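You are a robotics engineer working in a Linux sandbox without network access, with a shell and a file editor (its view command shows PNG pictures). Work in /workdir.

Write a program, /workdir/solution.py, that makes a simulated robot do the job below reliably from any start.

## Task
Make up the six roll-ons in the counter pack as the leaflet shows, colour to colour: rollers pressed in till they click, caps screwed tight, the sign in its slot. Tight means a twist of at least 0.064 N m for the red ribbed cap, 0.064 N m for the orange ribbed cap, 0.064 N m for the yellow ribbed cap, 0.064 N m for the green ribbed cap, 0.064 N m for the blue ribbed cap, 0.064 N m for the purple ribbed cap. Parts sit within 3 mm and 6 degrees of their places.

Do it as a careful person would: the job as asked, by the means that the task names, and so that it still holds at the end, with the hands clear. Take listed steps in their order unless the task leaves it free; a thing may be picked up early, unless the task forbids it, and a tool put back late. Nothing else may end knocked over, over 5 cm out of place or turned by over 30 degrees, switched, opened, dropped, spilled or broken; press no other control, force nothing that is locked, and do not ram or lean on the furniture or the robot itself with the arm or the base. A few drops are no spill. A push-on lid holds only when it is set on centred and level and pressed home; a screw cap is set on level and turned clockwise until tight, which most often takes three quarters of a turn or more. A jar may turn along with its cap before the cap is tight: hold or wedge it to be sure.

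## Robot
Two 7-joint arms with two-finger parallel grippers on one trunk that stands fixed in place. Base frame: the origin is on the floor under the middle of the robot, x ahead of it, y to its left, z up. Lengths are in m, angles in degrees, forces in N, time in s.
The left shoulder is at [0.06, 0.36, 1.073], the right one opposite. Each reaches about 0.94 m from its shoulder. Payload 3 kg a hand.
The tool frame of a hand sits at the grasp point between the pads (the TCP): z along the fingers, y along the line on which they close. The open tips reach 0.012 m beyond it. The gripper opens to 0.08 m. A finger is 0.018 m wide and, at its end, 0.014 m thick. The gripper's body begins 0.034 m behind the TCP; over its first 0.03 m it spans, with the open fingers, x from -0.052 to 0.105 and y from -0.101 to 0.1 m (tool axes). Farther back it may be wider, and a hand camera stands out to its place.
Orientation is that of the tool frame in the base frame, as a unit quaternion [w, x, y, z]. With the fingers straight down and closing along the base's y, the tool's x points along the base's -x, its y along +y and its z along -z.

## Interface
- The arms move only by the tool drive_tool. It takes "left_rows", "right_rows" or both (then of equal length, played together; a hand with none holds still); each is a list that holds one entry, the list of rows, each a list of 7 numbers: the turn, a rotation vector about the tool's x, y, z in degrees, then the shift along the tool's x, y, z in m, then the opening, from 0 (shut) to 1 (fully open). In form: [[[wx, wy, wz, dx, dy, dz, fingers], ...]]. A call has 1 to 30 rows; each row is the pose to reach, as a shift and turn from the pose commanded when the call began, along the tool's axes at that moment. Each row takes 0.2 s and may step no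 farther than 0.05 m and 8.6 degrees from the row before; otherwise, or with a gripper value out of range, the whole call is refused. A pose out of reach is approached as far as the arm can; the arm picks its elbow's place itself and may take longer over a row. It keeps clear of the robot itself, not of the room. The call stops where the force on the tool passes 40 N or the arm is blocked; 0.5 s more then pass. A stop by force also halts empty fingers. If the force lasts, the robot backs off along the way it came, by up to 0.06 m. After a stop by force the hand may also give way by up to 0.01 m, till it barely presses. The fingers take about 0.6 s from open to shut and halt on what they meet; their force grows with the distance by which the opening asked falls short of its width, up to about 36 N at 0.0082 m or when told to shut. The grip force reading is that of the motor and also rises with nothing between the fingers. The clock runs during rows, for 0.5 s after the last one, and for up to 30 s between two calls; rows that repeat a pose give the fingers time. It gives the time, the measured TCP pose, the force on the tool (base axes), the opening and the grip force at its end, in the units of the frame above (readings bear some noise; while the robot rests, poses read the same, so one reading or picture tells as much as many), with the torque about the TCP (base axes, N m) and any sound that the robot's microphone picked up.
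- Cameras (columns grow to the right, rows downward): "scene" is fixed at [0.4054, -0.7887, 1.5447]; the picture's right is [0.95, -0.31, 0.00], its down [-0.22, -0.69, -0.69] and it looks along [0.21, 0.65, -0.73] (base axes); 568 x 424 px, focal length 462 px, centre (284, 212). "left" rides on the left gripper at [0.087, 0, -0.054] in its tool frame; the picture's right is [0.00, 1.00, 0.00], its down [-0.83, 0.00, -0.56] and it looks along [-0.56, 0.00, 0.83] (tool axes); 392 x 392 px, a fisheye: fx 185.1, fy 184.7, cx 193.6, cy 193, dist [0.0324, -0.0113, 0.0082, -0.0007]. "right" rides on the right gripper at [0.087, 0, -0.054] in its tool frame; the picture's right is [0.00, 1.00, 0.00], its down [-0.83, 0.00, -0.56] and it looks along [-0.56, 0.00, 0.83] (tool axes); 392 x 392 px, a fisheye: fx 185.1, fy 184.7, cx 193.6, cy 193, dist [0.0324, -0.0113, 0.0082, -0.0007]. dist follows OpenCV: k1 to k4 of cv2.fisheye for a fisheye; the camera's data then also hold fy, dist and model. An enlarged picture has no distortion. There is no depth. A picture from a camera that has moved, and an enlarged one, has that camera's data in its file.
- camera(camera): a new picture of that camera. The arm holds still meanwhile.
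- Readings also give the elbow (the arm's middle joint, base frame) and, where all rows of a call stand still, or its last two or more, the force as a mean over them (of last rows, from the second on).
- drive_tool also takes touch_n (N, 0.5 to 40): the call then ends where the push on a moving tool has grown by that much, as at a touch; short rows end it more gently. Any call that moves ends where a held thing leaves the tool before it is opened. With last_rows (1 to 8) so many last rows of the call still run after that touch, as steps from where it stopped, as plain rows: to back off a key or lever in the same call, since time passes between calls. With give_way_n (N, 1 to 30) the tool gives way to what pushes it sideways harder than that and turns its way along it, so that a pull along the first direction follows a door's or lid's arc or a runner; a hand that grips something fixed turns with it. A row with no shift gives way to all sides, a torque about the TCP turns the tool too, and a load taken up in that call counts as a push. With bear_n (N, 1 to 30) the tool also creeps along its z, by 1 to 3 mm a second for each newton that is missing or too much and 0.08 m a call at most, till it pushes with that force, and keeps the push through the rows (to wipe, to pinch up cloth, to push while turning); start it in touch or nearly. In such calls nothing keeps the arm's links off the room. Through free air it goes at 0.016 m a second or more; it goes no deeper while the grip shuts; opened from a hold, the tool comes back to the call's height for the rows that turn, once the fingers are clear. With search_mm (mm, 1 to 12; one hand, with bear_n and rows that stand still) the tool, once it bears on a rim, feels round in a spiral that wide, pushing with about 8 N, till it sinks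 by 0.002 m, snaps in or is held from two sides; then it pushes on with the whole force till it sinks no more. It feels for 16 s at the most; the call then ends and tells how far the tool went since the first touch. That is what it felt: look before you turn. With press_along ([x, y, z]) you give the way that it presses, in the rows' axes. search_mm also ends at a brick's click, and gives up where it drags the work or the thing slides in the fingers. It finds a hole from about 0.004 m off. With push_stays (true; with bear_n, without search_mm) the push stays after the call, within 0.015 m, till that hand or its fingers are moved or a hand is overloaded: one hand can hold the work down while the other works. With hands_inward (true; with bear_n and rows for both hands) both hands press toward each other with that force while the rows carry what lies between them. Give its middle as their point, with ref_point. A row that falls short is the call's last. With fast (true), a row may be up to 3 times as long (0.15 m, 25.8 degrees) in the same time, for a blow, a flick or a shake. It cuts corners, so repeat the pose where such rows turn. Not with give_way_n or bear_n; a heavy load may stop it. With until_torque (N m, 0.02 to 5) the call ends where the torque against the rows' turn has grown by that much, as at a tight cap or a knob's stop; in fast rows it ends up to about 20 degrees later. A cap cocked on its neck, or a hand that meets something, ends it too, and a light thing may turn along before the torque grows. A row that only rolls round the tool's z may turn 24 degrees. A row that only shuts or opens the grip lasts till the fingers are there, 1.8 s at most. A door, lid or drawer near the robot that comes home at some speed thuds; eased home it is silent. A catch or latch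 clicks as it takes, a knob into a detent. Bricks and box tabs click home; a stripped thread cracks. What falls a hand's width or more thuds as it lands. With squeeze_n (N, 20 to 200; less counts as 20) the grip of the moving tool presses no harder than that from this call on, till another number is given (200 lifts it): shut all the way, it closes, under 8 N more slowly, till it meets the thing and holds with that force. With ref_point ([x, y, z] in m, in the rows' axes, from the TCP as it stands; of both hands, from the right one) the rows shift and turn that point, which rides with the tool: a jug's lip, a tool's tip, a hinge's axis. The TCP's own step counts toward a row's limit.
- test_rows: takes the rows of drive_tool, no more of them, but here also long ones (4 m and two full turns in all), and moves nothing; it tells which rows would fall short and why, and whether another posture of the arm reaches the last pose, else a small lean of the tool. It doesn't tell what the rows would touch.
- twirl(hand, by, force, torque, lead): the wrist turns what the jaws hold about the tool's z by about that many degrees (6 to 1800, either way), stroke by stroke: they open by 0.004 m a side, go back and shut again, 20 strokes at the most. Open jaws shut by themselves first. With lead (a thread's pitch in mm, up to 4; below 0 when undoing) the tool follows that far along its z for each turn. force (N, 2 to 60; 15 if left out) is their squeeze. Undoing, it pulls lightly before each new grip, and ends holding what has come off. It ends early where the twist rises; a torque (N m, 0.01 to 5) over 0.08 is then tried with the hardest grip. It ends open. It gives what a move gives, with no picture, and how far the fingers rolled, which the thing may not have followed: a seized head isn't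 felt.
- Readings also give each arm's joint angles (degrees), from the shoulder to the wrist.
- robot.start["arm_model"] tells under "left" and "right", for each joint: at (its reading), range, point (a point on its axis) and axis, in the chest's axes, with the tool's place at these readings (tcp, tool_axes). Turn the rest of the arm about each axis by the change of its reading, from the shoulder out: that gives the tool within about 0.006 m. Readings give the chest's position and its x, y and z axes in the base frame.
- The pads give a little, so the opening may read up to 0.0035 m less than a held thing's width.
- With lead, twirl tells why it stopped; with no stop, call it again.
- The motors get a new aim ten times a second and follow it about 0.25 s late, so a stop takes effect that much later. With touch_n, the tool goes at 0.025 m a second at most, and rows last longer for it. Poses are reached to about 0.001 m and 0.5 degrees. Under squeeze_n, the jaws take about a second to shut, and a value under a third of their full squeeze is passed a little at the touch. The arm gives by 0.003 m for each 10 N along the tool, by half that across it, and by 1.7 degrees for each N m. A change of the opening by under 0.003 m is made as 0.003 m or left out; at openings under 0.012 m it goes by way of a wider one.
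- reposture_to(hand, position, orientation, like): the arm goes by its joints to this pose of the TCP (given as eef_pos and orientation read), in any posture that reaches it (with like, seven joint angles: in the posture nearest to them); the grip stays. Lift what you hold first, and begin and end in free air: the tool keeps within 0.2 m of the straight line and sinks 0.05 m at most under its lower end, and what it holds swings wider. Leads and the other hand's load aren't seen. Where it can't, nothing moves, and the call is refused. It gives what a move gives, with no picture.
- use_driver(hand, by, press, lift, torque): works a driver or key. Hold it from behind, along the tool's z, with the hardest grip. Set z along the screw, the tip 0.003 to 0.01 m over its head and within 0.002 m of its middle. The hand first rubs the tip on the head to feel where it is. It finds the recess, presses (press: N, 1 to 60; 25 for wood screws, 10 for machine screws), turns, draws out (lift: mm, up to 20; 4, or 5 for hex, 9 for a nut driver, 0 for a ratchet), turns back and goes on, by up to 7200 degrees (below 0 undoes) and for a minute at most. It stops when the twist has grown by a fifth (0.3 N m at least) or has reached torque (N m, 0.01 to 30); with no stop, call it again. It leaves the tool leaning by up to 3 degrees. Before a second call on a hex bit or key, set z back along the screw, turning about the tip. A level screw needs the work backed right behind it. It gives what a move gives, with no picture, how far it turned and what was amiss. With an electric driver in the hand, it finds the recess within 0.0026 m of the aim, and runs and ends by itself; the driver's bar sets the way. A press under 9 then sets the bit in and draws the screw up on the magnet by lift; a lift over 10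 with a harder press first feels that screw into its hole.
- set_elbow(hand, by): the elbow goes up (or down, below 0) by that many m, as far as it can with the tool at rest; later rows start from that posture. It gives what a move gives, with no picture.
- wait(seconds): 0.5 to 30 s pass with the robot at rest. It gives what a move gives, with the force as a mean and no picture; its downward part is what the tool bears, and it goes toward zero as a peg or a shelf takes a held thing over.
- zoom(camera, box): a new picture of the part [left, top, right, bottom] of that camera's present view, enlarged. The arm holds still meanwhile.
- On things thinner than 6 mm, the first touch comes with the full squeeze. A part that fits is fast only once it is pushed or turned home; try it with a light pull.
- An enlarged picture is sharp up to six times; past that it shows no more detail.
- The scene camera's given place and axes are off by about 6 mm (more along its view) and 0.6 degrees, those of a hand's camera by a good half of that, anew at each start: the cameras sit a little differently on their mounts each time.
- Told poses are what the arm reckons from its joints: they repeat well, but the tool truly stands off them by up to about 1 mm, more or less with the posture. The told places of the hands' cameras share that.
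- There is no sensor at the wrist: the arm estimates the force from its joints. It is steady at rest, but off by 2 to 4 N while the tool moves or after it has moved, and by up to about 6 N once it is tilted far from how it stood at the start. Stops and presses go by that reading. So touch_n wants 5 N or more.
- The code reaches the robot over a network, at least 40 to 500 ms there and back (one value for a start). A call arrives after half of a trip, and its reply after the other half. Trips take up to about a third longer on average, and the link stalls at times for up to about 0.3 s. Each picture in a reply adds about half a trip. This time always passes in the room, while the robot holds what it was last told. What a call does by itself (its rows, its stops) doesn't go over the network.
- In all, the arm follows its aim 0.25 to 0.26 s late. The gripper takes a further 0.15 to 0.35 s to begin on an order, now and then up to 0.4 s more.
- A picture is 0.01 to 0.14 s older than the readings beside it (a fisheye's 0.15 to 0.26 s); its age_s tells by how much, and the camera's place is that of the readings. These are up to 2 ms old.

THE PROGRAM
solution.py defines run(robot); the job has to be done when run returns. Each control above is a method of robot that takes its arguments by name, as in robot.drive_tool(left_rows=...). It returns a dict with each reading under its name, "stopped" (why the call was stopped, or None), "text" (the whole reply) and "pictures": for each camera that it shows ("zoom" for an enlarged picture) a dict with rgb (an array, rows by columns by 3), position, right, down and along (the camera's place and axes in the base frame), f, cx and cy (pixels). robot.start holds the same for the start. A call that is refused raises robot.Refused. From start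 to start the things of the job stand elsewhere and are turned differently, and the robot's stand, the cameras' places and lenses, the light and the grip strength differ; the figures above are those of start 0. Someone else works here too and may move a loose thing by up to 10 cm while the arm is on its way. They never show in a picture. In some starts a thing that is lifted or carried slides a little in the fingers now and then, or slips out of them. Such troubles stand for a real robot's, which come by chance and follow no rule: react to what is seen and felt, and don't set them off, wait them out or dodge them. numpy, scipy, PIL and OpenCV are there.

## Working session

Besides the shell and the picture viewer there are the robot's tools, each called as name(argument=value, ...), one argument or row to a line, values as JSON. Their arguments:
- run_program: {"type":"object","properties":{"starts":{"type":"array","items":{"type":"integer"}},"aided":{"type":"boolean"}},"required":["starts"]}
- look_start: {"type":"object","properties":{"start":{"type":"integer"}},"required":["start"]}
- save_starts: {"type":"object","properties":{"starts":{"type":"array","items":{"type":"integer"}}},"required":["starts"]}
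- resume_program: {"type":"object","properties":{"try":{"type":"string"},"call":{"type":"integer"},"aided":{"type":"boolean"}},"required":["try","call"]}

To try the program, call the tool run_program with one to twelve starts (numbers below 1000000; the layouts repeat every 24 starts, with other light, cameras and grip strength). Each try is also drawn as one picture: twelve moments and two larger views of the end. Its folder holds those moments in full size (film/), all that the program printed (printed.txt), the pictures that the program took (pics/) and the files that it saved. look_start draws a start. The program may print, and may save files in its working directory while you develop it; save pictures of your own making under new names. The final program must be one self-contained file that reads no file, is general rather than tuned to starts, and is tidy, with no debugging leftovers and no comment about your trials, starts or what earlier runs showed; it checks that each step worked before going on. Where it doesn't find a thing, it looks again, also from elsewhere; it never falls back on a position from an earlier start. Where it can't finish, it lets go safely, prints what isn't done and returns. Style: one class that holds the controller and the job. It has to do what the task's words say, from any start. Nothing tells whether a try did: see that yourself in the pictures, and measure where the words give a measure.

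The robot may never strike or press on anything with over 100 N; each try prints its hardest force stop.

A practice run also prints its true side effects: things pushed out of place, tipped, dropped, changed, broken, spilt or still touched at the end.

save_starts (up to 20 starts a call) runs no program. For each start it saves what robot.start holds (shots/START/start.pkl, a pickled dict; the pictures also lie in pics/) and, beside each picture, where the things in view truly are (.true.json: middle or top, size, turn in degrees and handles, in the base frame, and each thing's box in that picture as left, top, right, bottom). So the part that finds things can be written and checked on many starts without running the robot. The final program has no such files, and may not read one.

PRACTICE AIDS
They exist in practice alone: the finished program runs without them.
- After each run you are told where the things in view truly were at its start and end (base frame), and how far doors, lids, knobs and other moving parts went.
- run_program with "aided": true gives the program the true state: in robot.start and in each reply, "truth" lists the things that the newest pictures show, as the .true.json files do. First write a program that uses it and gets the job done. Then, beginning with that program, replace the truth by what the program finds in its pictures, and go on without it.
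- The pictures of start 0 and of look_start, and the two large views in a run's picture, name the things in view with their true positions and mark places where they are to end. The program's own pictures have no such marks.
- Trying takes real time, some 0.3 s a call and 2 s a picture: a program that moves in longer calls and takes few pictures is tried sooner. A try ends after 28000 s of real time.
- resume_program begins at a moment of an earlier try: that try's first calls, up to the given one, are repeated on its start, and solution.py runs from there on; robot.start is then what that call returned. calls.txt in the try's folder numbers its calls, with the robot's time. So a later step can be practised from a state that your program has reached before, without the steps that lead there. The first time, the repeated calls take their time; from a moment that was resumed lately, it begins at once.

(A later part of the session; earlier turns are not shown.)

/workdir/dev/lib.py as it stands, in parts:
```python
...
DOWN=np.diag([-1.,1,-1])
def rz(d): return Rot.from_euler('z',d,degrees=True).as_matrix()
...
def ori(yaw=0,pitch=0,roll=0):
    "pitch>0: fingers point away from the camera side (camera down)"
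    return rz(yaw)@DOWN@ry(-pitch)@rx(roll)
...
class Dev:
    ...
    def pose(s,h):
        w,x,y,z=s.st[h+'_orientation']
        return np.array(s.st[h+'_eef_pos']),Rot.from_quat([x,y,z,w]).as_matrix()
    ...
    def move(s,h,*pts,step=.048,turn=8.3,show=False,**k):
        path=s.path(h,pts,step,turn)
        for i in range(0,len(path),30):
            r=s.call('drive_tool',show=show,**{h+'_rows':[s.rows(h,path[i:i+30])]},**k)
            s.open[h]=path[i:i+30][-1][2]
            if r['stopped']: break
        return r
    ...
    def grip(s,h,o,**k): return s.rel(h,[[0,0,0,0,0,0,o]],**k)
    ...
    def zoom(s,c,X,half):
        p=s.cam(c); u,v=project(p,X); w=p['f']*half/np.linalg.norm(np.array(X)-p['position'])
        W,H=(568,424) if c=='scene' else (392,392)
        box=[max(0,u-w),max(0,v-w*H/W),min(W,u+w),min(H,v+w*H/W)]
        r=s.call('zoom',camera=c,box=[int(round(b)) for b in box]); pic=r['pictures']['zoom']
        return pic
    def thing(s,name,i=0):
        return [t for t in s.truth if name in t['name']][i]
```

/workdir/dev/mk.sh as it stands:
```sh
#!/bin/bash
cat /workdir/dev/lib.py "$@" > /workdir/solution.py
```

View /workdir/tmp/a.png

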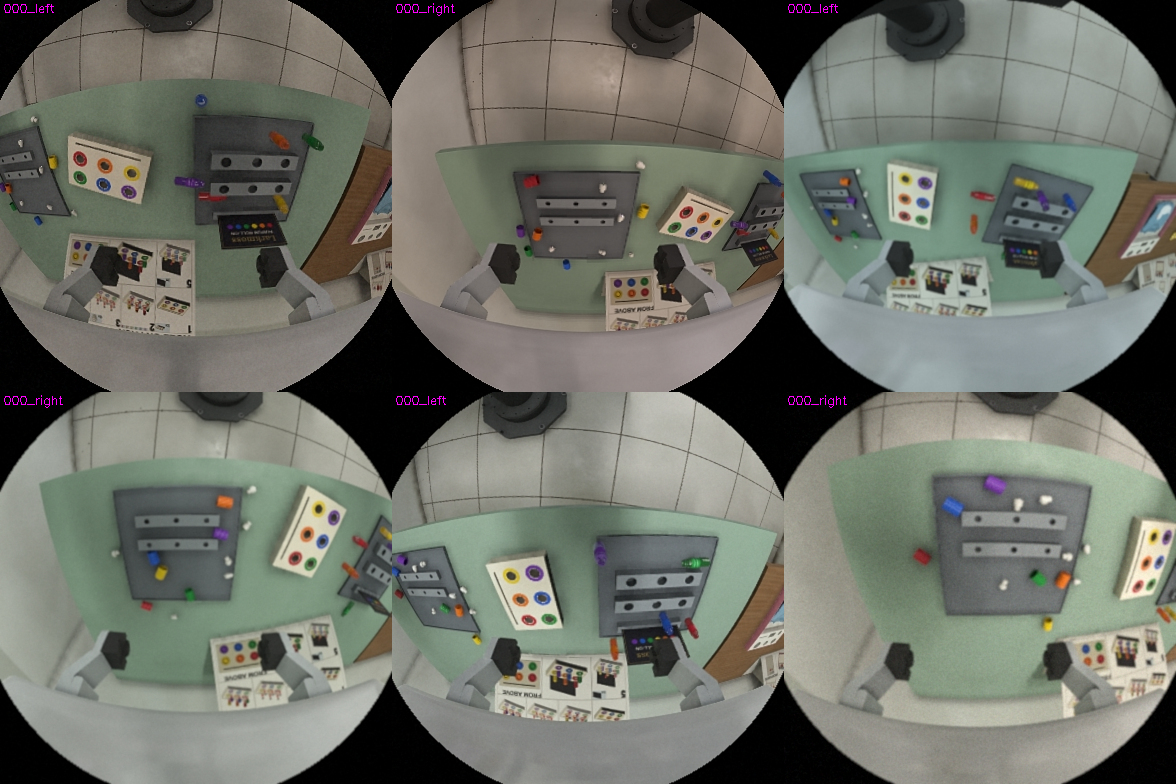

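```bash
cd /workdir; cat > dev/e8.py <<'E'
def run(robot):
    d=Dev(robot); log=[]
    pk=np.array(d.thing('pack')['centre'])+[0,0,.015]
    def shot(h,X,half,tag):
        p=d.zoom(h,X,half); log.append(dict(hand=h,tag=tag,pic=p,pose=d.pose(h),opening=d.st[h+'_opening'],truth=d.truth,at=X,joints=d.st[h+'_joint angles']))
    park={'left':[.45,.45,1.08],'right':[.45,-.45,1.08]}
    for h in park: d.move(h,(park[h],DOWN))
    for h,sg in (('left',1),('right',-1)):
        for x,y,yaw in ((.62,.55,0),(.62,.12,0),(.76,.36,180)):
            if yaw: d.move(h,([.7,sg*.25,1.02],ori(-sg*90)))
            d.move(h,([x,sg*y,1.02],ori(-sg*yaw),1))
            for ty in (-.11,.11,.33,.55):
                if abs(ty-y)<.46:
                    for tx in (.62,.85): shot(h,[tx,sg*ty,.75],.135,'tile')
        for yaw,pitch,z in ((180,0,.93),(135,20,.95),(90,-25,.93),(90,25,.97),(45,0,.92),(0,25,.97),(0,-20,.93),(-45,0,.93)):
            R=ori(-sg*yaw,pitch); P=np.r_[pk[:2],z]+rz(-sg*yaw)@[-.002*pitch,0,0]
            P[0]=min(P[0],.76)
            sh=np.array([.06,sg*.36,P[2]]); v=P-sh
            if np.linalg.norm(v)>.72: P=sh+v*.72/np.linalg.norm(v)
            d.move(h,(P,R,1)); shot(h,pk,.11,'pack')
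        d.move(h,(park[h],DOWN))
    pickle.dump(dict(log=log,start={k:v for k,v in robot.start.items()}),open('cal.pkl','wb'))
E
sh dev/mk.sh dev/e8.py
```

```text
(no output)
```

run_program(
  starts=[1],
  aided=true,
)

```text
start 1: the program ran to its end; ended at 82 s after 84 calls; force stops 0; side effects: none; picture: runs/017_start1/film.png
truly, at the start (base frame, m): counter pack middle [0.8, 0.139, 0.755], turned 72.0 degrees; red slim bottle middle [0.913, 0.488, 0.772], turned 129.0 degrees; orange slim bottle middle [0.596, 0.434, 0.772], turned -155.0 degrees; yellow slim bottle middle [0.626, 0.351, 0.756], turned 2.0 degrees; green slim bottle middle [0.655, 0.413, 0.778], turned 123.0 degrees; blue slim bottle middle [0.739, 0.335, 0.778], turned 81.0 degrees; purple slim bottle middle [0.659, 0.374, 0.778], turned -56.0 degrees; black sign middle [0.851, 0.435, 0.805], turned -90.0 degrees; roller plug middle [0.83, -0.224, 0.753], turned 71.0 degrees; red ribbed cap middle [0.586, -0.045, 0.75], turned -110.0 degrees; roller plug middle [0.678, -0.29, 0.753], turned 4.0 degrees; orange ribbed cap middle [0.805, -0.084, 0.757], turned -175.0 degrees; roller plug middle [0.693, -0.075, 0.753], turned 91.0 degrees; yellow ribbed cap middle [0.764, -0.213, 0.757], turned 180.0 degrees; roller plug middle [0.907, -0.247, 0.747], turned 5.0 degrees; green ribbed cap middle [0.762, -0.324, 0.75], turned -58.0 degrees
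truly, at the end (base frame, m): counter pack middle [0.8, 0.139, 0.755], turned 72.0 degrees; red slim bottle middle [0.913, 0.488, 0.772], turned 129.0 degrees; orange slim bottle middle [0.596, 0.434, 0.772], turned -155.0 degrees; yellow slim bottle middle [0.626, 0.351, 0.756], turned 2.0 degrees; green slim bottle middle [0.655, 0.413, 0.778], turned 123.0 degrees; blue slim bottle middle [0.739, 0.335, 0.778], turned 81.0 degrees; purple slim bottle middle [0.659, 0.374, 0.778], turned -56.0 degrees; black sign middle [0.851, 0.435, 0.805], turned -90.0 degrees; roller plug middle [0.83, -0.224, 0.753], turned 71.0 degrees; red ribbed cap middle [0.586, -0.045, 0.75], turned -110.0 degrees; roller plug middle [0.678, -0.29, 0.753], turned 4.0 degrees; orange ribbed cap middle [0.805, -0.084, 0.757], turned -175.0 degrees; roller plug middle [0.693, -0.075, 0.753], turned 91.0 degrees; yellow ribbed cap middle [0.764, -0.213, 0.757], turned 180.0 degrees; roller plug middle [0.907, -0.247, 0.747], turned 5.0 degrees; green ribbed cap middle [0.762, -0.324, 0.75], turned -58.0 degrees
```

```bash
cd /workdir; cat runs/017_start1/printed.txt; python3 dev/sheet.py last 0-40 8 196; ls runs/017_start1 runs/017_start1/pics | head -20; du -sh runs/017_start1; df -h /workdir | tail -1
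```

```text
runs/017_start1:
cal.pkl
calls.txt
film
film.png
pics
printed.txt
solution.py

runs/017_start1/pics:
000_left.json
000_left.png
000_right.json
000_right.png
000_scene.json
000_scene.png
005_zoom.json
005_zoom.png
006_zoom.json
006_zoom.png
43M	runs/017_start1
/dev/vda        252G  1.6G   80G   2% /
```

View /workdir/tmp/a.png

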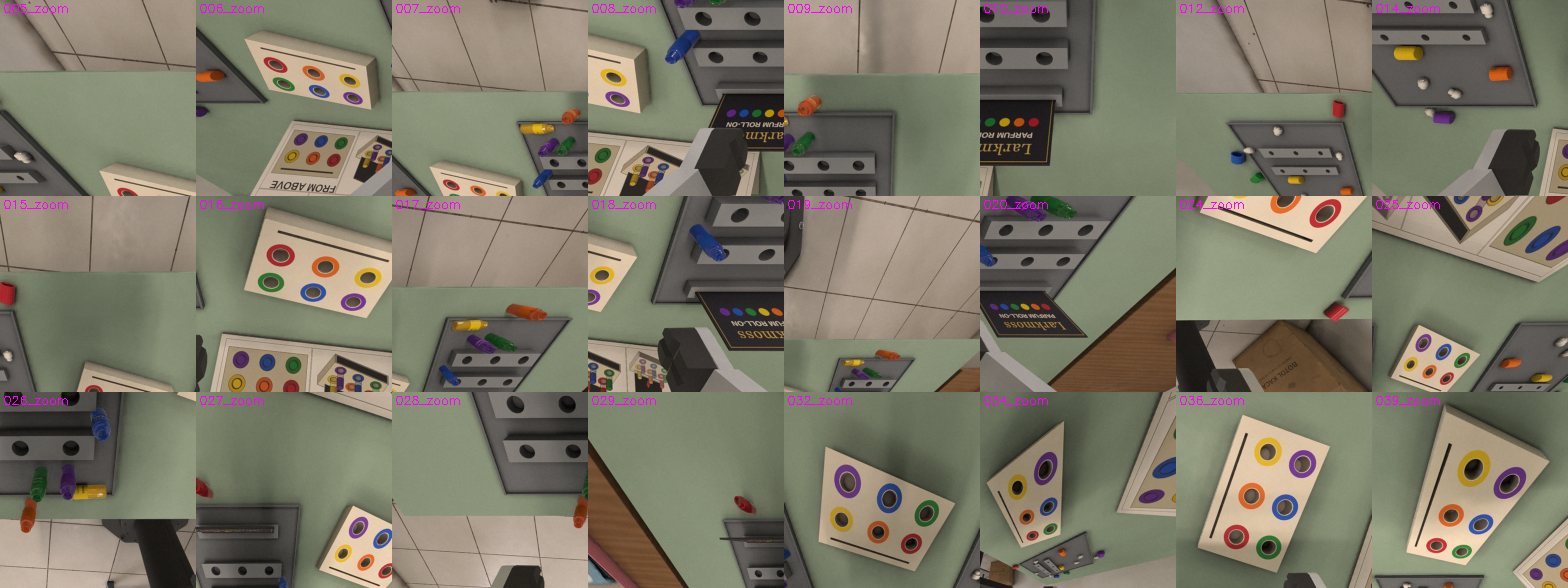

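```bash
cd /workdir; cat > dev/e8.py <<'E'
def aim(cam,X):
    v=np.array(X)-cam; yaw=np.degrees(np.arctan2(v[1],v[0])); tau=np.degrees(np.arctan2(np.hypot(v[0],v[1]),-v[2]))
    return yaw,tau-34
def run(robot):
    d=Dev(robot); log=[]
    pk=np.array(d.thing('pack')['centre'])+[0,0,.015]
    def shot(h,X,half,tag):
        p=d.zoom(h,X,half); del p['rgb']; log.append(dict(hand=h,tag=tag,pic=p,n=d.n,pose=d.pose(h),opening=d.st[h+'_opening'],truth=d.truth,at=X,joints=d.st[h+'_joint angles']))
    park={'left':[.45,.45,1.08],'right':[.45,-.45,1.08]}
    for h in park: d.move(h,(park[h],DOWN))
    for h,sg in (('left',1),('right',-1)):
        for x,y in ((.70,.12),(.55,.33),(.79,.55),(.90,.30)):
            cam=np.array([x,sg*y,1.15]); yaw,pitch=aim(cam,[.74,sg*.33,.75])
            if sg*yaw>100: yaw-=sg*360
            R=ori(yaw,pitch)
            d.move(h,(cam-R@[.087,0,-.054],R,1))
            for ty in (.10,.33,.56):
                for tx in (.63,.85): shot(h,[tx,sg*ty,.75],.14,'tile')
        for yaw,pitch,z in ((180,0,.93),(135,20,.95),(90,-25,.93),(90,25,.97),(45,0,.92),(0,25,.97),(0,-20,.93),(-45,0,.93)):
            R=ori(-sg*yaw,pitch); P=np.r_[pk[:2],z]+R@[-.087,0,.054]*[1,1,0]-rz(-sg*yaw)@[(z-.72)*np.tan(np.radians(pitch+24)),0,0]
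            P[0]=min(P[0],.78)
            sh=np.array([.06,sg*.36,P[2]]); v=P-sh
            if np.linalg.norm(v)>.74: P=sh+v*.74/np.linalg.norm(v)
            d.move(h,(P,R,1)); shot(h,pk,.11,'pack')
        d.move(h,([.6,sg*.2,1.0],ori(0,-20),.3)); d.grip(h,.3); p,R=d.pose(h); shot(h,p+R@[0,0,.003],.028,'finger')
        d.move(h,(park[h],DOWN,1))
    pickle.dump(dict(log=log,start={k:v for k,v in robot.start.items() if k!='pictures'}),open('cal.pkl','wb'))
E
sh dev/mk.sh dev/e8.py
```

```text
(no output)
```

run_program(
  starts=[1],
  aided=true,
)

```text
start 1: the program ran to its end; ended at 95 s after 98 calls; force stops 0; side effects: none; picture: runs/018_start1/film.png
truly, at the start (base frame, m): counter pack middle [0.8, 0.139, 0.755], turned 72.0 degrees; red slim bottle middle [0.913, 0.488, 0.772], turned 129.0 degrees; orange slim bottle middle [0.596, 0.434, 0.772], turned -155.0 degrees; yellow slim bottle middle [0.626, 0.351, 0.756], turned 2.0 degrees; green slim bottle middle [0.655, 0.413, 0.778], turned 123.0 degrees; blue slim bottle middle [0.739, 0.335, 0.778], turned 81.0 degrees; purple slim bottle middle [0.659, 0.374, 0.778], turned -56.0 degrees; black sign middle [0.851, 0.435, 0.805], turned -90.0 degrees; roller plug middle [0.83, -0.224, 0.753], turned 71.0 degrees; red ribbed cap middle [0.586, -0.045, 0.75], turned -110.0 degrees; roller plug middle [0.678, -0.29, 0.753], turned 4.0 degrees; orange ribbed cap middle [0.805, -0.084, 0.757], turned -175.0 degrees; roller plug middle [0.693, -0.075, 0.753], turned 91.0 degrees; yellow ribbed cap middle [0.764, -0.213, 0.757], turned 180.0 degrees; roller plug middle [0.907, -0.247, 0.747], turned 5.0 degrees; green ribbed cap middle [0.762, -0.324, 0.75], turned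 -58.0 degrees
truly, at the end (base frame, m): counter pack middle [0.8, 0.139, 0.755], turned 72.0 degrees; red slim bottle middle [0.913, 0.488, 0.772], turned 129.0 degrees; orange slim bottle middle [0.596, 0.434, 0.772], turned -155.0 degrees; yellow slim bottle middle [0.626, 0.351, 0.756], turned 2.0 degrees; green slim bottle middle [0.655, 0.413, 0.778], turned 123.0 degrees; blue slim bottle middle [0.739, 0.335, 0.778], turned 81.0 degrees; purple slim bottle middle [0.659, 0.374, 0.778], turned -56.0 degrees; black sign middle [0.851, 0.435, 0.805], turned -90.0 degrees; roller plug middle [0.83, -0.224, 0.753], turned 71.0 degrees; red ribbed cap middle [0.586, -0.045, 0.75], turned -110.0 degrees; roller plug middle [0.678, -0.29, 0.753], turned 4.0 degrees; orange ribbed cap middle [0.805, -0.084, 0.757], turned -175.0 degrees; roller plug middle [0.693, -0.075, 0.753], turned 91.0 degrees; yellow ribbed cap middle [0.764, -0.213, 0.757], turned 180.0 degrees; roller plug middle [0.907, -0.247, 0.747], turned 5.0 degrees; green ribbed cap middle [0.762, -0.324, 0.75], turned -58.0 degrees
```

```bash
cd /workdir; cat runs/018_start1/printed.txt; python3 dev/sheet.py last 0-50 8 196
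```

```text
(no output)
```

View /workdir/tmp/a.png

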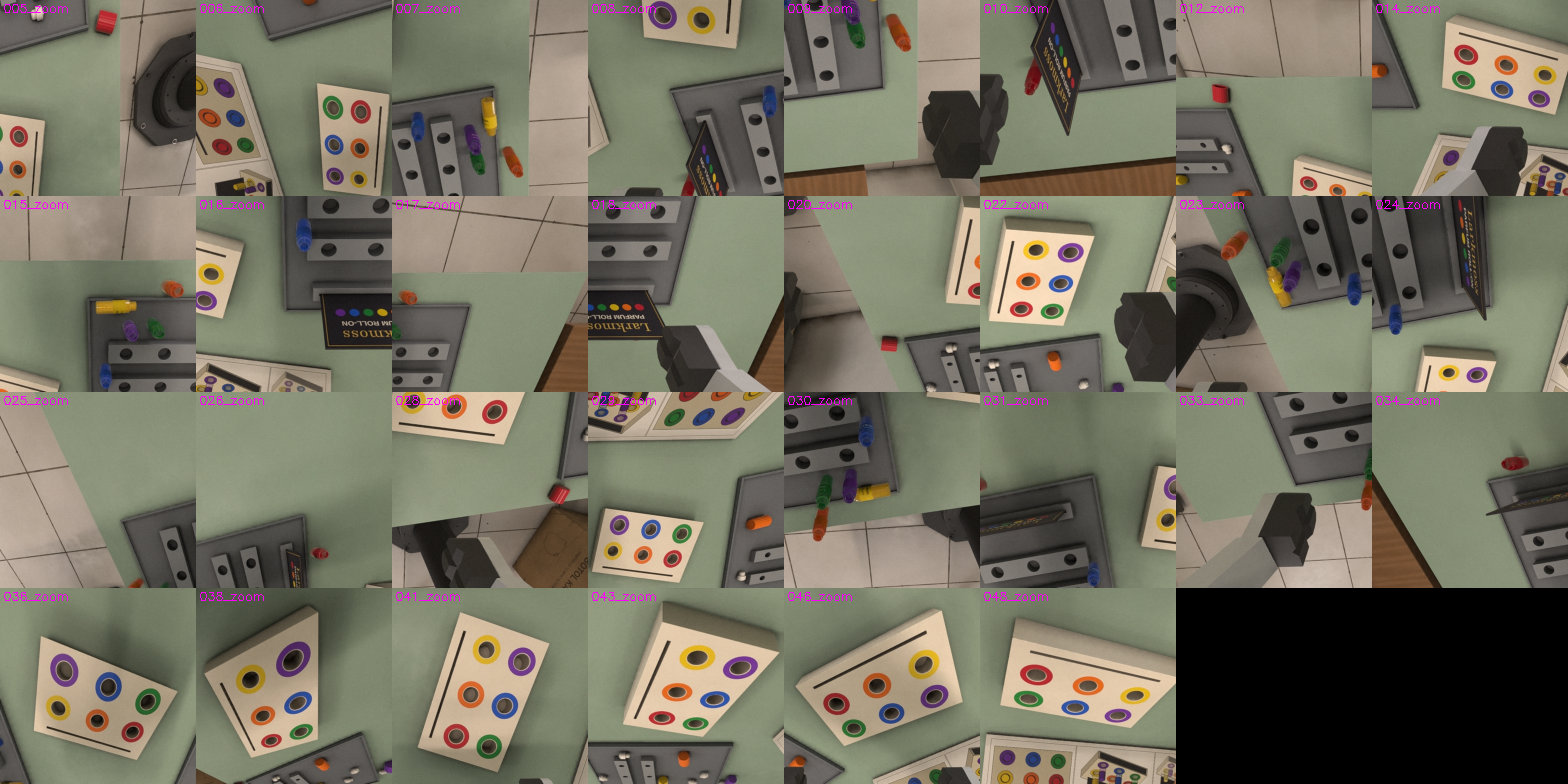

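run_program(
  starts=[0,2,3,4,5,6,7,8,9,10,11,12],
  aided=true,
)

```text
start 0: the program ran to its end; ended at 106 s after 98 calls; force stops 0; side effects: none; picture: runs/019_start0/film.png
truly, at the start (base frame, m): counter pack middle [0.683, -0.066, 0.755], turned 71.0 degrees; red slim bottle middle [0.76, 0.17, 0.756], turned 178.0 degrees; orange slim bottle middle [0.611, 0.29, 0.778], turned -165.0 degrees; yellow slim bottle middle [0.762, 0.333, 0.778], turned 135.0 degrees; green slim bottle middle [0.607, 0.369, 0.778], turned 92.0 degrees; blue slim bottle middle [0.546, 0.139, 0.772], turned 137.0 degrees; purple slim bottle middle [0.721, 0.117, 0.757], turned -21.0 degrees; black sign middle [0.813, 0.26, 0.805], turned -89.0 degrees; roller plug middle [0.594, -0.32, 0.753], turned 84.0 degrees; red ribbed cap middle [0.579, -0.462, 0.756], turned -164.0 degrees; roller plug middle [0.826, -0.223, 0.747], turned 122.0 degrees; orange ribbed cap middle [0.731, -0.475, 0.757], turned -111.0 degrees; roller plug middle [0.545, -0.249, 0.747], turned 64.0 degrees; yellow ribbed cap middle [0.659, -0.223, 0.75], turned 170.0 degrees; roller plug middle [0.676, -0.274, 0.753], turned -108.0 degrees; green ribbed cap middle [0.811, -0.516, 0.75], turned 95.0 degrees
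truly, at the end (base frame, m): counter pack middle [0.683, -0.066, 0.755], turned 71.0 degrees; red slim bottle middle [0.76, 0.17, 0.756], turned 178.0 degrees; orange slim bottle middle [0.611, 0.29, 0.778], turned -165.0 degrees; yellow slim bottle middle [0.762, 0.333, 0.778], turned 135.0 degrees; green slim bottle middle [0.607, 0.369, 0.778], turned 92.0 degrees; blue slim bottle middle [0.546, 0.139, 0.772], turned 137.0 degrees; purple slim bottle middle [0.721, 0.117, 0.757], turned -21.0 degrees; black sign middle [0.813, 0.26, 0.805], turned -89.0 degrees; roller plug middle [0.594, -0.32, 0.753], turned 84.0 degrees; red ribbed cap middle [0.579, -0.462, 0.756], turned -164.0 degrees; roller plug middle [0.826, -0.223, 0.747], turned 122.0 degrees; orange ribbed cap middle [0.731, -0.475, 0.757], turned -111.0 degrees; roller plug middle [0.545, -0.249, 0.747], turned 64.0 degrees; yellow ribbed cap middle [0.659, -0.223, 0.75], turned 170.0 degrees; roller plug middle [0.676, -0.274, 0.753], turned -108.0 degrees; green ribbed cap middle [0.811, -0.516, 0.75], turned 95.0 degrees

start 2: the program ran to its end; ended at 84 s after 98 calls; force stops 0; side effects: none; picture: runs/019_start2/film.png
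truly, at the start (base frame, m): counter pack middle [0.72, 0.092, 0.755], turned -76.0 degrees; red slim bottle middle [0.589, 0.484, 0.778], turned -121.0 degrees; orange slim bottle middle [0.62, 0.289, 0.778], turned 27.0 degrees; yellow slim bottle middle [0.771, 0.531, 0.756], turned 103.0 degrees; green slim bottle middle [0.624, 0.357, 0.778], turned -88.0 degrees; blue slim bottle middle [0.767, 0.337, 0.778], turned 40.0 degrees; purple slim bottle middle [0.61, 0.333, 0.765], turned -25.0 degrees; black sign middle [0.788, 0.433, 0.805], turned -78.0 degrees; roller plug middle [0.802, -0.264, 0.753], turned 101.0 degrees; red ribbed cap middle [0.725, -0.197, 0.757], turned 12.0 degrees; roller plug middle [0.607, -0.386, 0.747], turned -172.0 degrees; orange ribbed cap middle [0.679, -0.334, 0.757], turned -146.0 degrees; roller plug middle [0.825, -0.321, 0.753], turned -178.0 degrees; yellow ribbed cap middle [0.923, -0.166, 0.75], turned -151.0 degrees; roller plug middle [0.595, -0.127, 0.753], turned -177.0 degrees; green ribbed cap middle [0.545, -0.244, 0.75], turned -126.0 degrees
truly, at the end (base frame, m): counter pack middle [0.72, 0.092, 0.755], turned -76.0 degrees; red slim bottle middle [0.589, 0.484, 0.778], turned -121.0 degrees; orange slim bottle middle [0.62, 0.289, 0.778], turned 27.0 degrees; yellow slim bottle middle [0.771, 0.531, 0.756], turned 103.0 degrees; green slim bottle middle [0.624, 0.357, 0.778], turned -88.0 degrees; blue slim bottle middle [0.767, 0.337, 0.778], turned 40.0 degrees; purple slim bottle middle [0.61, 0.333, 0.765], turned -25.0 degrees; black sign middle [0.788, 0.433, 0.805], turned -78.0 degrees; roller plug middle [0.802, -0.264, 0.753], turned 101.0 degrees; red ribbed cap middle [0.725, -0.197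, 0.757], turned 12.0 degrees; roller plug middle [0.607, -0.386, 0.747], turned -172.0 degrees; orange ribbed cap middle [0.679, -0.334, 0.757], turned -146.0 degrees; roller plug middle [0.825, -0.321, 0.753], turned -178.0 degrees; yellow ribbed cap middle [0.923, -0.166, 0.75], turned -151.0 degrees; roller plug middle [0.595, -0.127, 0.753], turned -177.0 degrees; green ribbed cap middle [0.545, -0.244, 0.75], turned -126.0 degrees

start 3: the program ran to its end; ended at 92 s after 98 calls; force stops 0; side effects: none; picture: runs/019_start3/film.png
truly, at the start (base frame, m): counter pack middle [0.729, 0.082, 0.755], turned -102.0 degrees; red slim bottle middle [0.804, 0.493, 0.778], turned -17.0 degrees; orange slim bottle middle [0.834, 0.337, 0.778], turned 11.0 degrees; green slim bottle middle [0.833, 0.553, 0.756], turned -84.0 degrees; blue slim bottle middle [0.717, 0.249, 0.772], turned 171.0 degrees; purple slim bottle middle [0.766, 0.3, 0.782], turned 27.0 degrees; black sign middle [0.841, 0.436, 0.805], turned -84.0 degrees; roller plug middle [0.602, -0.258, 0.747], turned -52.0 degrees; red ribbed cap middle [0.927, -0.361, 0.75], turned -5.0 degrees; roller plug middle [0.753, -0.114, 0.753], turned -138.0 degrees; orange ribbed cap middle [0.79, -0.206, 0.757], turned -102.0 degrees; roller plug middle [0.665, -0.315, 0.753], turned 12.0 degrees; yellow ribbed cap middle [0.719, -0.065, 0.75], turned 34.0 degrees; roller plug middle [0.819, -0.124, 0.753], turned -79.0 degrees; green ribbed cap middle [0.651, -0.135, 0.757], turned -151.0 degrees; roller plug middle [0.913, -0.226, 0.747], turned -75.0 degrees
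truly, at the end (base frame, m): counter pack middle [0.729, 0.082, 0.755], turned -102.0 degrees; red slim bottle middle [0.804, 0.493, 0.778], turned -17.0 degrees; orange slim bottle middle [0.834, 0.337, 0.778], turned 11.0 degrees; green slim bottle middle [0.833, 0.553, 0.756], turned -84.0 degrees; blue slim bottle middle [0.717, 0.249, 0.772], turned 171.0 degrees; purple slim bottle middle [0.766, 0.3, 0.782], turned 27.0 degrees; black sign middle [0.841, 0.436, 0.805], turned -84.0 degrees; roller plug middle [0.602, -0.258, 0.747], turned -52.0 degrees; red ribbed cap middle [0.927, -0.361, 0.75], turned -5.0 degrees; roller plug middle [0.753, -0.114, 0.753], turned -138.0 degrees; orange ribbed cap middle [0.79, -0.206, 0.757], turned -102.0 degrees; roller plug middle [0.665, -0.315, 0.753], turned 12.0 degrees; yellow ribbed cap middle [0.719, -0.065, 0.75], turned 34.0 degrees; roller plug middle [0.819, -0.124, 0.753], turned -79.0 degrees; green ribbed cap middle [0.651, -0.135, 0.757], turned -151.0 degrees; roller plug middle [0.913, -0.226, 0.747], turned -75.0 degrees

start 4: the program ran to its end; ended at 117 s after 98 calls; force stops 0; side effects: none; picture: runs/019_start4/film.png
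truly, at the start (base frame, m): counter pack middle [0.79, 0.04, 0.755], turned 71.0 degrees; red slim bottle middle [0.768, 0.399, 0.778], turned 54.0 degrees; orange slim bottle middle [0.64, 0.255, 0.778], turned -142.0 degrees; yellow slim bottle middle [0.807, 0.271, 0.778], turned 71.0 degrees; green slim bottle middle [0.657, 0.553, 0.75], turned -174.0 degrees; blue slim bottle middle [0.62, 0.377, 0.778], turned 84.0 degrees; purple slim bottle middle [0.544, 0.336, 0.772], turned 176.0 degrees; black sign middle [0.813, 0.376, 0.805], turned -88.0 degrees; roller plug middle [0.607, -0.11, 0.753], turned 28.0 degrees; red ribbed cap middle [0.861, -0.142, 0.75], turned -15.0 degrees; roller plug middle [0.731, -0.268, 0.753], turned -2.0 degrees; orange ribbed cap middle [0.651, -0.336, 0.757], turned 52.0 degrees; roller plug middle [0.654, -0.168, 0.753], turned -17.0 degrees; yellow ribbed cap middle [0.762, -0.186, 0.757], turned -67.0 degrees; roller plug middle [0.543, -0.266, 0.747], turned 174.0 degrees; green ribbed cap middle [0.596, -0.163, 0.757], turned -117.0 degrees
truly, at the end (base frame, m): counter pack middle [0.79, 0.04, 0.755], turned 71.0 degrees; red slim bottle middle [0.768, 0.399, 0.778], turned 54.0 degrees; orange slim bottle middle [0.64, 0.255, 0.778], turned -142.0 degrees; yellow slim bottle middle [0.807, 0.271, 0.778], turned 71.0 degrees; green slim bottle middle [0.657, 0.553, 0.75], turned -174.0 degrees; blue slim bottle middle [0.62, 0.377, 0.778], turned 84.0 degrees; purple slim bottle middle [0.544, 0.336, 0.772], turned 176.0 degrees; black sign middle [0.813, 0.376, 0.805], turned -88.0 degrees; roller plug middle [0.607, -0.11, 0.753], turned 28.0 degrees; red ribbed cap middle [0.861, -0.142, 0.75], turned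 -15.0 degrees; roller plug middle [0.731, -0.268, 0.753], turned -2.0 degrees; orange ribbed cap middle [0.651, -0.336, 0.757], turned 52.0 degrees; roller plug middle [0.654, -0.168, 0.753], turned -17.0 degrees; yellow ribbed cap middle [0.762, -0.186, 0.757], turned -67.0 degrees; roller plug middle [0.543, -0.266, 0.747], turned 174.0 degrees; green ribbed cap middle [0.596, -0.163, 0.757], turned -117.0 degrees

start 5: the program ran to its end; ended at 102 s after 98 calls; force stops 0; side effects: none; picture: runs/019_start5/film.png
truly, at the start (base frame, m): counter pack middle [0.648, 0.12, 0.755], turned 166.0 degrees; red slim bottle middle [0.649, 0.31, 0.75], turned -14.0 degrees; orange slim bottle middle [0.728, 0.286, 0.772], turned -41.0 degrees; yellow slim bottle middle [0.607, 0.417, 0.756], turned -17.0 degrees; green slim bottle middle [0.891, 0.393, 0.75], turned -105.0 degrees; blue slim bottle middle [0.651, 0.542, 0.778], turned 43.0 degrees; purple slim bottle middle [0.641, 0.462, 0.778], turned 46.0 degrees; black sign middle [0.82, 0.445, 0.805], turned -104.0 degrees; roller plug middle [0.725, -0.064, 0.753], turned -62.0 degrees; red ribbed cap middle [0.861, -0.267, 0.751], turned -24.0 degrees; roller plug middle [0.644, -0.03, 0.747], turned 141.0 degrees; orange ribbed cap middle [0.595, -0.082, 0.756], turned -9.0 degrees; yellow ribbed cap middle [0.754, -0.215, 0.757], turned -116.0 degrees; roller plug middle [0.902, -0.194, 0.747], turned 17.0 degrees; green ribbed cap middle [0.816, -0.15, 0.757], turned 107.0 degrees; roller plug middle [0.568, -0.027, 0.747], turned -53.0 degrees
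truly, at the end (base frame, m): counter pack middle [0.648, 0.12, 0.755], turned 166.0 degrees; red slim bottle middle [0.649, 0.31, 0.75], turned -14.0 degrees; orange slim bottle middle [0.728, 0.286, 0.772], turned -41.0 degrees; yellow slim bottle middle [0.607, 0.417, 0.756], turned -17.0 degrees; green slim bottle middle [0.891, 0.393, 0.75], turned -105.0 degrees; blue slim bottle middle [0.651, 0.542, 0.778], turned 43.0 degrees; purple slim bottle middle [0.641, 0.462, 0.778], turned 46.0 degrees; black sign middle [0.82, 0.445, 0.805], turned -104.0 degrees; roller plug middle [0.725, -0.064, 0.753], turned -62.0 degrees; red ribbed cap middle [0.861, -0.267, 0.751], turned -24.0 degrees; roller plug middle [0.644, -0.03, 0.747], turned 141.0 degrees; orange ribbed cap middle [0.595, -0.082, 0.756], turned -9.0 degrees; roller plug middle [0.763, -0.06, 0.753], turned -176.0 degrees; yellow ribbed cap middle [0.754, -0.215, 0.757], turned -116.0 degrees; roller plug middle [0.902, -0.194, 0.747], turned 17.0 degrees; green ribbed cap middle [0.816, -0.15, 0.757], turned 107.0 degrees

start 6: the program ran to its end; ended at 100 s after 98 calls; force stops 0; side effects: none; picture: runs/019_start6/film.png
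truly, at the start (base frame, m): counter pack middle [0.814, 0.097, 0.755], turned 147.0 degrees; red slim bottle middle [0.811, 0.377, 0.778], turned 23.0 degrees; orange slim bottle middle [0.642, 0.428, 0.778], turned -108.0 degrees; yellow slim bottle middle [0.707, 0.237, 0.75], turned 171.0 degrees; green slim bottle middle [0.628, 0.361, 0.778], turned -59.0 degrees; blue slim bottle middle [0.776, 0.29, 0.778], turned 56.0 degrees; purple slim bottle middle [0.651, 0.319, 0.778], turned -105.0 degrees; black sign middle [0.857, 0.387, 0.805], turned -98.0 degrees; roller plug middle [0.744, -0.117, 0.747], turned -25.0 degrees; red ribbed cap middle [0.782, -0.293, 0.757], turned -57.0 degrees; roller plug middle [0.74, -0.418, 0.747], turned 96.0 degrees; orange ribbed cap middle [0.636, -0.28, 0.757], turned 167.0 degrees; roller plug middle [0.841, -0.225, 0.753], turned -64.0 degrees; yellow ribbed cap middle [0.649, -0.337, 0.757], turned 146.0 degrees; roller plug middle [0.776, -0.17, 0.753], turned -88.0 degrees; green ribbed cap middle [0.859, -0.333, 0.757], turned -135.0 degrees
truly, at the end (base frame, m): counter pack middle [0.814, 0.097, 0.755], turned 147.0 degrees; red slim bottle middle [0.811, 0.377, 0.778], turned 23.0 degrees; orange slim bottle middle [0.642, 0.428, 0.778], turned -108.0 degrees; yellow slim bottle middle [0.707, 0.237, 0.75], turned 171.0 degrees; green slim bottle middle [0.628, 0.361, 0.778], turned -59.0 degrees; blue slim bottle middle [0.776, 0.29, 0.778], turned 56.0 degrees; purple slim bottle middle [0.651, 0.319, 0.778], turned -105.0 degrees; black sign middle [0.857, 0.387, 0.805], turned -98.0 degrees; roller plug middle [0.744, -0.117, 0.747], turned -25.0 degrees; red ribbed cap middle [0.782, -0.293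, 0.757], turned -57.0 degrees; roller plug middle [0.74, -0.418, 0.747], turned 96.0 degrees; orange ribbed cap middle [0.636, -0.28, 0.757], turned 167.0 degrees; roller plug middle [0.841, -0.225, 0.753], turned -64.0 degrees; yellow ribbed cap middle [0.649, -0.337, 0.757], turned 146.0 degrees; roller plug middle [0.776, -0.17, 0.753], turned -88.0 degrees; green ribbed cap middle [0.859, -0.333, 0.757], turned -135.0 degrees

start 7: the program ran to its end; ended at 79 s after 98 calls; force stops 0; side effects: none; picture: runs/019_start7/film.png
truly, at the start (base frame, m): counter pack middle [0.731, 0.075, 0.755], turned -16.0 degrees; red slim bottle middle [0.874, 0.338, 0.75], turned -85.0 degrees; orange slim bottle middle [0.863, 0.441, 0.772], turned 31.0 degrees; yellow slim bottle middle [0.738, 0.256, 0.772], turned 34.0 degrees; green slim bottle middle [0.597, 0.32, 0.756], turned -77.0 degrees; blue slim bottle middle [0.73, 0.346, 0.778], turned 6.0 degrees; purple slim bottle middle [0.587, 0.397, 0.778], turned -87.0 degrees; black sign middle [0.779, 0.439, 0.805], turned -87.0 degrees; roller plug middle [0.685, -0.374, 0.747], turned -36.0 degrees; red ribbed cap middle [0.714, -0.317, 0.756], turned 46.0 degrees; roller plug middle [0.732, -0.166, 0.753], turned 166.0 degrees; orange ribbed cap middle [0.581, -0.222, 0.757], turned -2.0 degrees; roller plug middle [0.749, -0.316, 0.753], turned 156.0 degrees; yellow ribbed cap middle [0.594, -0.115, 0.756], turned 26.0 degrees; roller plug middle [0.606, -0.21, 0.753], turned 178.0 degrees; green ribbed cap middle [0.641, -0.334, 0.757], turned -174.0 degrees
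truly, at the end (base frame, m): counter pack middle [0.731, 0.075, 0.755], turned -16.0 degrees; red slim bottle middle [0.874, 0.338, 0.75], turned -85.0 degrees; orange slim bottle middle [0.863, 0.441, 0.772], turned 31.0 degrees; yellow slim bottle middle [0.738, 0.256, 0.772], turned 34.0 degrees; green slim bottle middle [0.597, 0.32, 0.756], turned -77.0 degrees; blue slim bottle middle [0.73, 0.346, 0.778], turned 6.0 degrees; purple slim bottle middle [0.587, 0.397, 0.778], turned -87.0 degrees; black sign middle [0.779, 0.439, 0.805], turned -87.0 degrees; roller plug middle [0.685, -0.374, 0.747], turned -36.0 degrees; red ribbed cap middle [0.714, -0.317, 0.756], turned 46.0 degrees; roller plug middle [0.732, -0.166, 0.753], turned 166.0 degrees; orange ribbed cap middle [0.581, -0.222, 0.757], turned -2.0 degrees; roller plug middle [0.749, -0.316, 0.753], turned 156.0 degrees; yellow ribbed cap middle [0.594, -0.115, 0.756], turned 26.0 degrees; roller plug middle [0.606, -0.21, 0.753], turned 178.0 degrees; green ribbed cap middle [0.641, -0.334, 0.757], turned -174.0 degrees

start 8: the program ran to its end; ended at 85 s after 98 calls; force stops 0; side effects: none; picture: runs/019_start8/film.png
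truly, at the start (base frame, m): counter pack middle [0.726, 0.095, 0.755], turned -66.0 degrees; red slim bottle middle [0.73, 0.559, 0.778], turned 108.0 degrees; orange slim bottle middle [0.756, 0.458, 0.778], turned -100.0 degrees; yellow slim bottle middle [0.616, 0.56, 0.778], turned 18.0 degrees; green slim bottle middle [0.557, 0.392, 0.756], turned -7.0 degrees; blue slim bottle middle [0.872, 0.435, 0.75], turned 80.0 degrees; purple slim bottle middle [0.801, 0.55, 0.778], turned 159.0 degrees; black sign middle [0.786, 0.441, 0.805], turned -98.0 degrees; roller plug middle [0.689, -0.29, 0.753], turned -94.0 degrees; red ribbed cap middle [0.807, -0.267, 0.757], turned 114.0 degrees; roller plug middle [0.563, -0.337, 0.747], turned 69.0 degrees; orange ribbed cap middle [0.659, -0.077, 0.757], turned -162.0 degrees; roller plug middle [0.544, -0.209, 0.747], turned -143.0 degrees; yellow ribbed cap middle [0.784, -0.085, 0.757], turned -91.0 degrees; roller plug middle [0.593, -0.17, 0.753], turned -64.0 degrees; green ribbed cap middle [0.719, -0.326, 0.75], turned -171.0 degrees
truly, at the end (base frame, m): counter pack middle [0.726, 0.095, 0.755], turned -66.0 degrees; red slim bottle middle [0.73, 0.559, 0.778], turned 108.0 degrees; orange slim bottle middle [0.756, 0.458, 0.778], turned -100.0 degrees; yellow slim bottle middle [0.616, 0.56, 0.778], turned 18.0 degrees; green slim bottle middle [0.557, 0.392, 0.756], turned -7.0 degrees; blue slim bottle middle [0.872, 0.435, 0.75], turned 80.0 degrees; purple slim bottle middle [0.801, 0.55, 0.778], turned 159.0 degrees; black sign middle [0.786, 0.441, 0.805], turned -98.0 degrees; roller plug middle [0.689, -0.29, 0.753], turned -94.0 degrees; red ribbed cap middle [0.807, -0.267, 0.757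], turned 114.0 degrees; roller plug middle [0.563, -0.337, 0.747], turned 69.0 degrees; orange ribbed cap middle [0.659, -0.077, 0.757], turned -162.0 degrees; roller plug middle [0.544, -0.209, 0.747], turned -143.0 degrees; yellow ribbed cap middle [0.784, -0.085, 0.757], turned -91.0 degrees; roller plug middle [0.593, -0.17, 0.753], turned -64.0 degrees; green ribbed cap middle [0.719, -0.326, 0.75], turned -171.0 degrees

start 9: the program ran to its end; ended at 99 s after 98 calls; force stops 0; side effects: none; picture: runs/019_start9/film.png
truly, at the start (base frame, m): counter pack middle [0.791, 0.166, 0.755], turned -11.0 degrees; red slim bottle middle [0.716, 0.543, 0.778], turned -151.0 degrees; orange slim bottle middle [0.63, 0.445, 0.778], turned 167.0 degrees; yellow slim bottle middle [0.887, 0.287, 0.772], turned 26.0 degrees; green slim bottle middle [0.596, 0.365, 0.772], turned -33.0 degrees; blue slim bottle middle [0.665, 0.548, 0.756], turned 90.0 degrees; purple slim bottle middle [0.654, 0.342, 0.778], turned -97.0 degrees; black sign middle [0.851, 0.435, 0.805], turned -90.0 degrees; roller plug middle [0.774, -0.262, 0.753], turned 83.0 degrees; red ribbed cap middle [0.595, -0.155, 0.75], turned 123.0 degrees; roller plug middle [0.614, -0.033, 0.747], turned -13.0 degrees; orange ribbed cap middle [0.803, -0.009, 0.751], turned 56.0 degrees; roller plug middle [0.635, -0.148, 0.753], turned -15.0 degrees; yellow ribbed cap middle [0.684, -0.065, 0.757], turned -66.0 degrees; roller plug middle [0.861, -0.025, 0.747], turned 157.0 degrees; green ribbed cap middle [0.783, -0.1, 0.757], turned -63.0 degrees
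truly, at the end (base frame, m): counter pack middle [0.791, 0.166, 0.755], turned -11.0 degrees; red slim bottle middle [0.716, 0.543, 0.778], turned -151.0 degrees; orange slim bottle middle [0.63, 0.445, 0.778], turned 167.0 degrees; yellow slim bottle middle [0.887, 0.287, 0.772], turned 26.0 degrees; green slim bottle middle [0.596, 0.365, 0.772], turned -33.0 degrees; blue slim bottle middle [0.665, 0.548, 0.756], turned 90.0 degrees; purple slim bottle middle [0.654, 0.342, 0.778], turned -97.0 degrees; black sign middle [0.851, 0.435, 0.805], turned -90.0 degrees; roller plug middle [0.774, -0.262, 0.753], turned 83.0 degrees; red ribbed cap middle [0.595, -0.155, 0.75], turned 123.0 degrees; roller plug middle [0.614, -0.033, 0.747], turned -13.0 degrees; orange ribbed cap middle [0.803, -0.009, 0.751], turned 56.0 degrees; roller plug middle [0.635, -0.148, 0.753], turned -15.0 degrees; yellow ribbed cap middle [0.684, -0.065, 0.757], turned -66.0 degrees; roller plug middle [0.861, -0.025, 0.747], turned 157.0 degrees; green ribbed cap middle [0.783, -0.1, 0.757], turned -63.0 degrees

start 10: the program ran to its end; ended at 100 s after 98 calls; force stops 0; side effects: none; picture: runs/019_start10/film.png
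truly, at the start (base frame, m): counter pack middle [0.825, 0.099, 0.755], turned -3.0 degrees; red slim bottle middle [0.652, 0.274, 0.756], turned 89.0 degrees; orange slim bottle middle [0.654, 0.443, 0.778], turned 147.0 degrees; yellow slim bottle middle [0.654, 0.319, 0.778], turned -130.0 degrees; green slim bottle middle [0.813, 0.28, 0.778], turned -87.0 degrees; blue slim bottle middle [0.804, 0.375, 0.778], turned -156.0 degrees; purple slim bottle middle [0.595, 0.318, 0.772], turned -178.0 degrees; black sign middle [0.851, 0.335, 0.805], turned -90.0 degrees; roller plug middle [0.914, -0.226, 0.747], turned -156.0 degrees; red ribbed cap middle [0.781, -0.327, 0.756], turned 51.0 degrees; roller plug middle [0.827, -0.202, 0.753], turned -22.0 degrees; orange ribbed cap middle [0.702, -0.199, 0.757], turned 117.0 degrees; roller plug middle [0.637, -0.446, 0.747], turned -103.0 degrees; yellow ribbed cap middle [0.639, -0.227, 0.756], turned 71.0 degrees; roller plug middle [0.918, -0.316, 0.747], turned -161.0 degrees; green ribbed cap middle [0.699, -0.409, 0.757], turned 89.0 degrees
truly, at the end (base frame, m): counter pack middle [0.825, 0.099, 0.755], turned -3.0 degrees; red slim bottle middle [0.652, 0.274, 0.756], turned 89.0 degrees; orange slim bottle middle [0.654, 0.443, 0.778], turned 147.0 degrees; yellow slim bottle middle [0.654, 0.319, 0.778], turned -130.0 degrees; green slim bottle middle [0.813, 0.28, 0.778], turned -87.0 degrees; blue slim bottle middle [0.804, 0.375, 0.778], turned -156.0 degrees; purple slim bottle middle [0.595, 0.318, 0.772], turned -178.0 degrees; black sign middle [0.851, 0.335, 0.805], turned -90.0 degrees; roller plug middle [0.914, -0.226, 0.747], turned -156.0 degrees; red ribbed cap middle [0.781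, -0.327, 0.756], turned 51.0 degrees; roller plug middle [0.827, -0.202, 0.753], turned -22.0 degrees; orange ribbed cap middle [0.702, -0.199, 0.757], turned 117.0 degrees; roller plug middle [0.637, -0.446, 0.747], turned -103.0 degrees; yellow ribbed cap middle [0.639, -0.227, 0.756], turned 71.0 degrees; roller plug middle [0.918, -0.316, 0.747], turned -161.0 degrees; green ribbed cap middle [0.699, -0.409, 0.757], turned 89.0 degrees

start 11: the program ran to its end; ended at 126 s after 98 calls; force stops 0; side effects: none; picture: runs/019_start11/film.png
truly, at the start (base frame, m): counter pack middle [0.689, 0.195, 0.755], turned -174.0 degrees; red slim bottle middle [0.784, 0.6, 0.778], turned -129.0 degrees; orange slim bottle middle [0.862, 0.399, 0.772], turned -170.0 degrees; yellow slim bottle middle [0.862, 0.452, 0.772], turned 23.0 degrees; green slim bottle middle [0.604, 0.553, 0.756], turned -174.0 degrees; blue slim bottle middle [0.758, 0.515, 0.778], turned -173.0 degrees; purple slim bottle middle [0.578, 0.346, 0.782], turned 99.0 degrees; black sign middle [0.79, 0.485, 0.805], turned -87.0 degrees; roller plug middle [0.609, -0.124, 0.753], turned -98.0 degrees; red ribbed cap middle [0.7, -0.284, 0.75], turned -131.0 degrees; roller plug middle [0.68, 0.019, 0.747], turned 123.0 degrees; orange ribbed cap middle [0.744, -0.021, 0.757], turned -105.0 degrees; roller plug middle [0.696, -0.021, 0.753], turned -1.0 degrees; yellow ribbed cap middle [0.873, -0.02, 0.75], turned -171.0 degrees; roller plug middle [0.754, 0.017, 0.747], turned 79.0 degrees; green ribbed cap middle [0.741, -0.073, 0.757], turned -43.0 degrees
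truly, at the end (base frame, m): counter pack middle [0.689, 0.195, 0.755], turned -174.0 degrees; red slim bottle middle [0.784, 0.6, 0.778], turned -129.0 degrees; orange slim bottle middle [0.862, 0.399, 0.772], turned -170.0 degrees; yellow slim bottle middle [0.862, 0.452, 0.772], turned 23.0 degrees; green slim bottle middle [0.604, 0.553, 0.756], turned -174.0 degrees; blue slim bottle middle [0.758, 0.515, 0.778], turned -173.0 degrees; purple slim bottle middle [0.578, 0.346, 0.782], turned 99.0 degrees; black sign middle [0.79, 0.485, 0.805], turned -87.0 degrees; roller plug middle [0.609, -0.124, 0.753], turned -98.0 degrees; red ribbed cap middle [0.7, -0.284, 0.75], turned -131.0 degrees; roller plug middle [0.68, 0.019, 0.747], turned 123.0 degrees; orange ribbed cap middle [0.744, -0.021, 0.757], turned -105.0 degrees; roller plug middle [0.696, -0.021, 0.753], turned -1.0 degrees; yellow ribbed cap middle [0.873, -0.02, 0.75], turned -171.0 degrees; roller plug middle [0.754, 0.017, 0.747], turned 79.0 degrees; green ribbed cap middle [0.741, -0.073, 0.757], turned -43.0 degrees

start 12: the program ran to its end; ended at 83 s after 98 calls; force stops 0; side effects: none; picture: runs/019_start12/film.png
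truly, at the start (base frame, m): counter pack middle [0.768, 0.142, 0.755], turned 167.0 degrees; red slim bottle middle [0.862, 0.426, 0.772], turned 135.0 degrees; orange slim bottle middle [0.574, 0.29, 0.772], turned 22.0 degrees; yellow slim bottle middle [0.757, 0.551, 0.778], turned 132.0 degrees; green slim bottle middle [0.682, 0.46, 0.778], turned -171.0 degrees; blue slim bottle middle [0.628, 0.257, 0.75], turned 12.0 degrees; purple slim bottle middle [0.777, 0.289, 0.772], turned 119.0 degrees; black sign middle [0.801, 0.435, 0.805], turned -90.0 degrees; roller plug middle [0.773, -0.227, 0.753], turned -22.0 degrees; red ribbed cap middle [0.619, -0.097, 0.757], turned 119.0 degrees; roller plug middle [0.811, -0.031, 0.747], turned 89.0 degrees; orange ribbed cap middle [0.794, -0.124, 0.757], turned 133.0 degrees; roller plug middle [0.625, -0.176, 0.753], turned -78.0 degrees; yellow ribbed cap middle [0.754, -0.022, 0.75], turned 148.0 degrees; roller plug middle [0.859, -0.087, 0.753], turned -126.0 degrees; green ribbed cap middle [0.617, -0.268, 0.757], turned -101.0 degrees
truly, at the end (base frame, m): counter pack middle [0.768, 0.142, 0.755], turned 167.0 degrees; red slim bottle middle [0.862, 0.426, 0.772], turned 135.0 degrees; orange slim bottle middle [0.574, 0.29, 0.772], turned 22.0 degrees; yellow slim bottle middle [0.757, 0.551, 0.778], turned 132.0 degrees; green slim bottle middle [0.682, 0.46, 0.778], turned -171.0 degrees; blue slim bottle middle [0.628, 0.257, 0.75], turned 12.0 degrees; purple slim bottle middle [0.777, 0.289, 0.772], turned 119.0 degrees; black sign middle [0.801, 0.435, 0.805], turned -90.0 degrees; roller plug middle [0.773, -0.227, 0.753], turned -22.0 degrees; red ribbed cap middle [0.619, -0.097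, 0.757], turned 119.0 degrees; roller plug middle [0.811, -0.031, 0.747], turned 89.0 degrees; orange ribbed cap middle [0.794, -0.124, 0.757], turned 133.0 degrees; roller plug middle [0.625, -0.176, 0.753], turned -78.0 degrees; yellow ribbed cap middle [0.754, -0.022, 0.75], turned 148.0 degrees; roller plug middle [0.859, -0.087, 0.753], turned -126.0 degrees; green ribbed cap middle [0.617, -0.268, 0.757], turned -101.0 degrees
```

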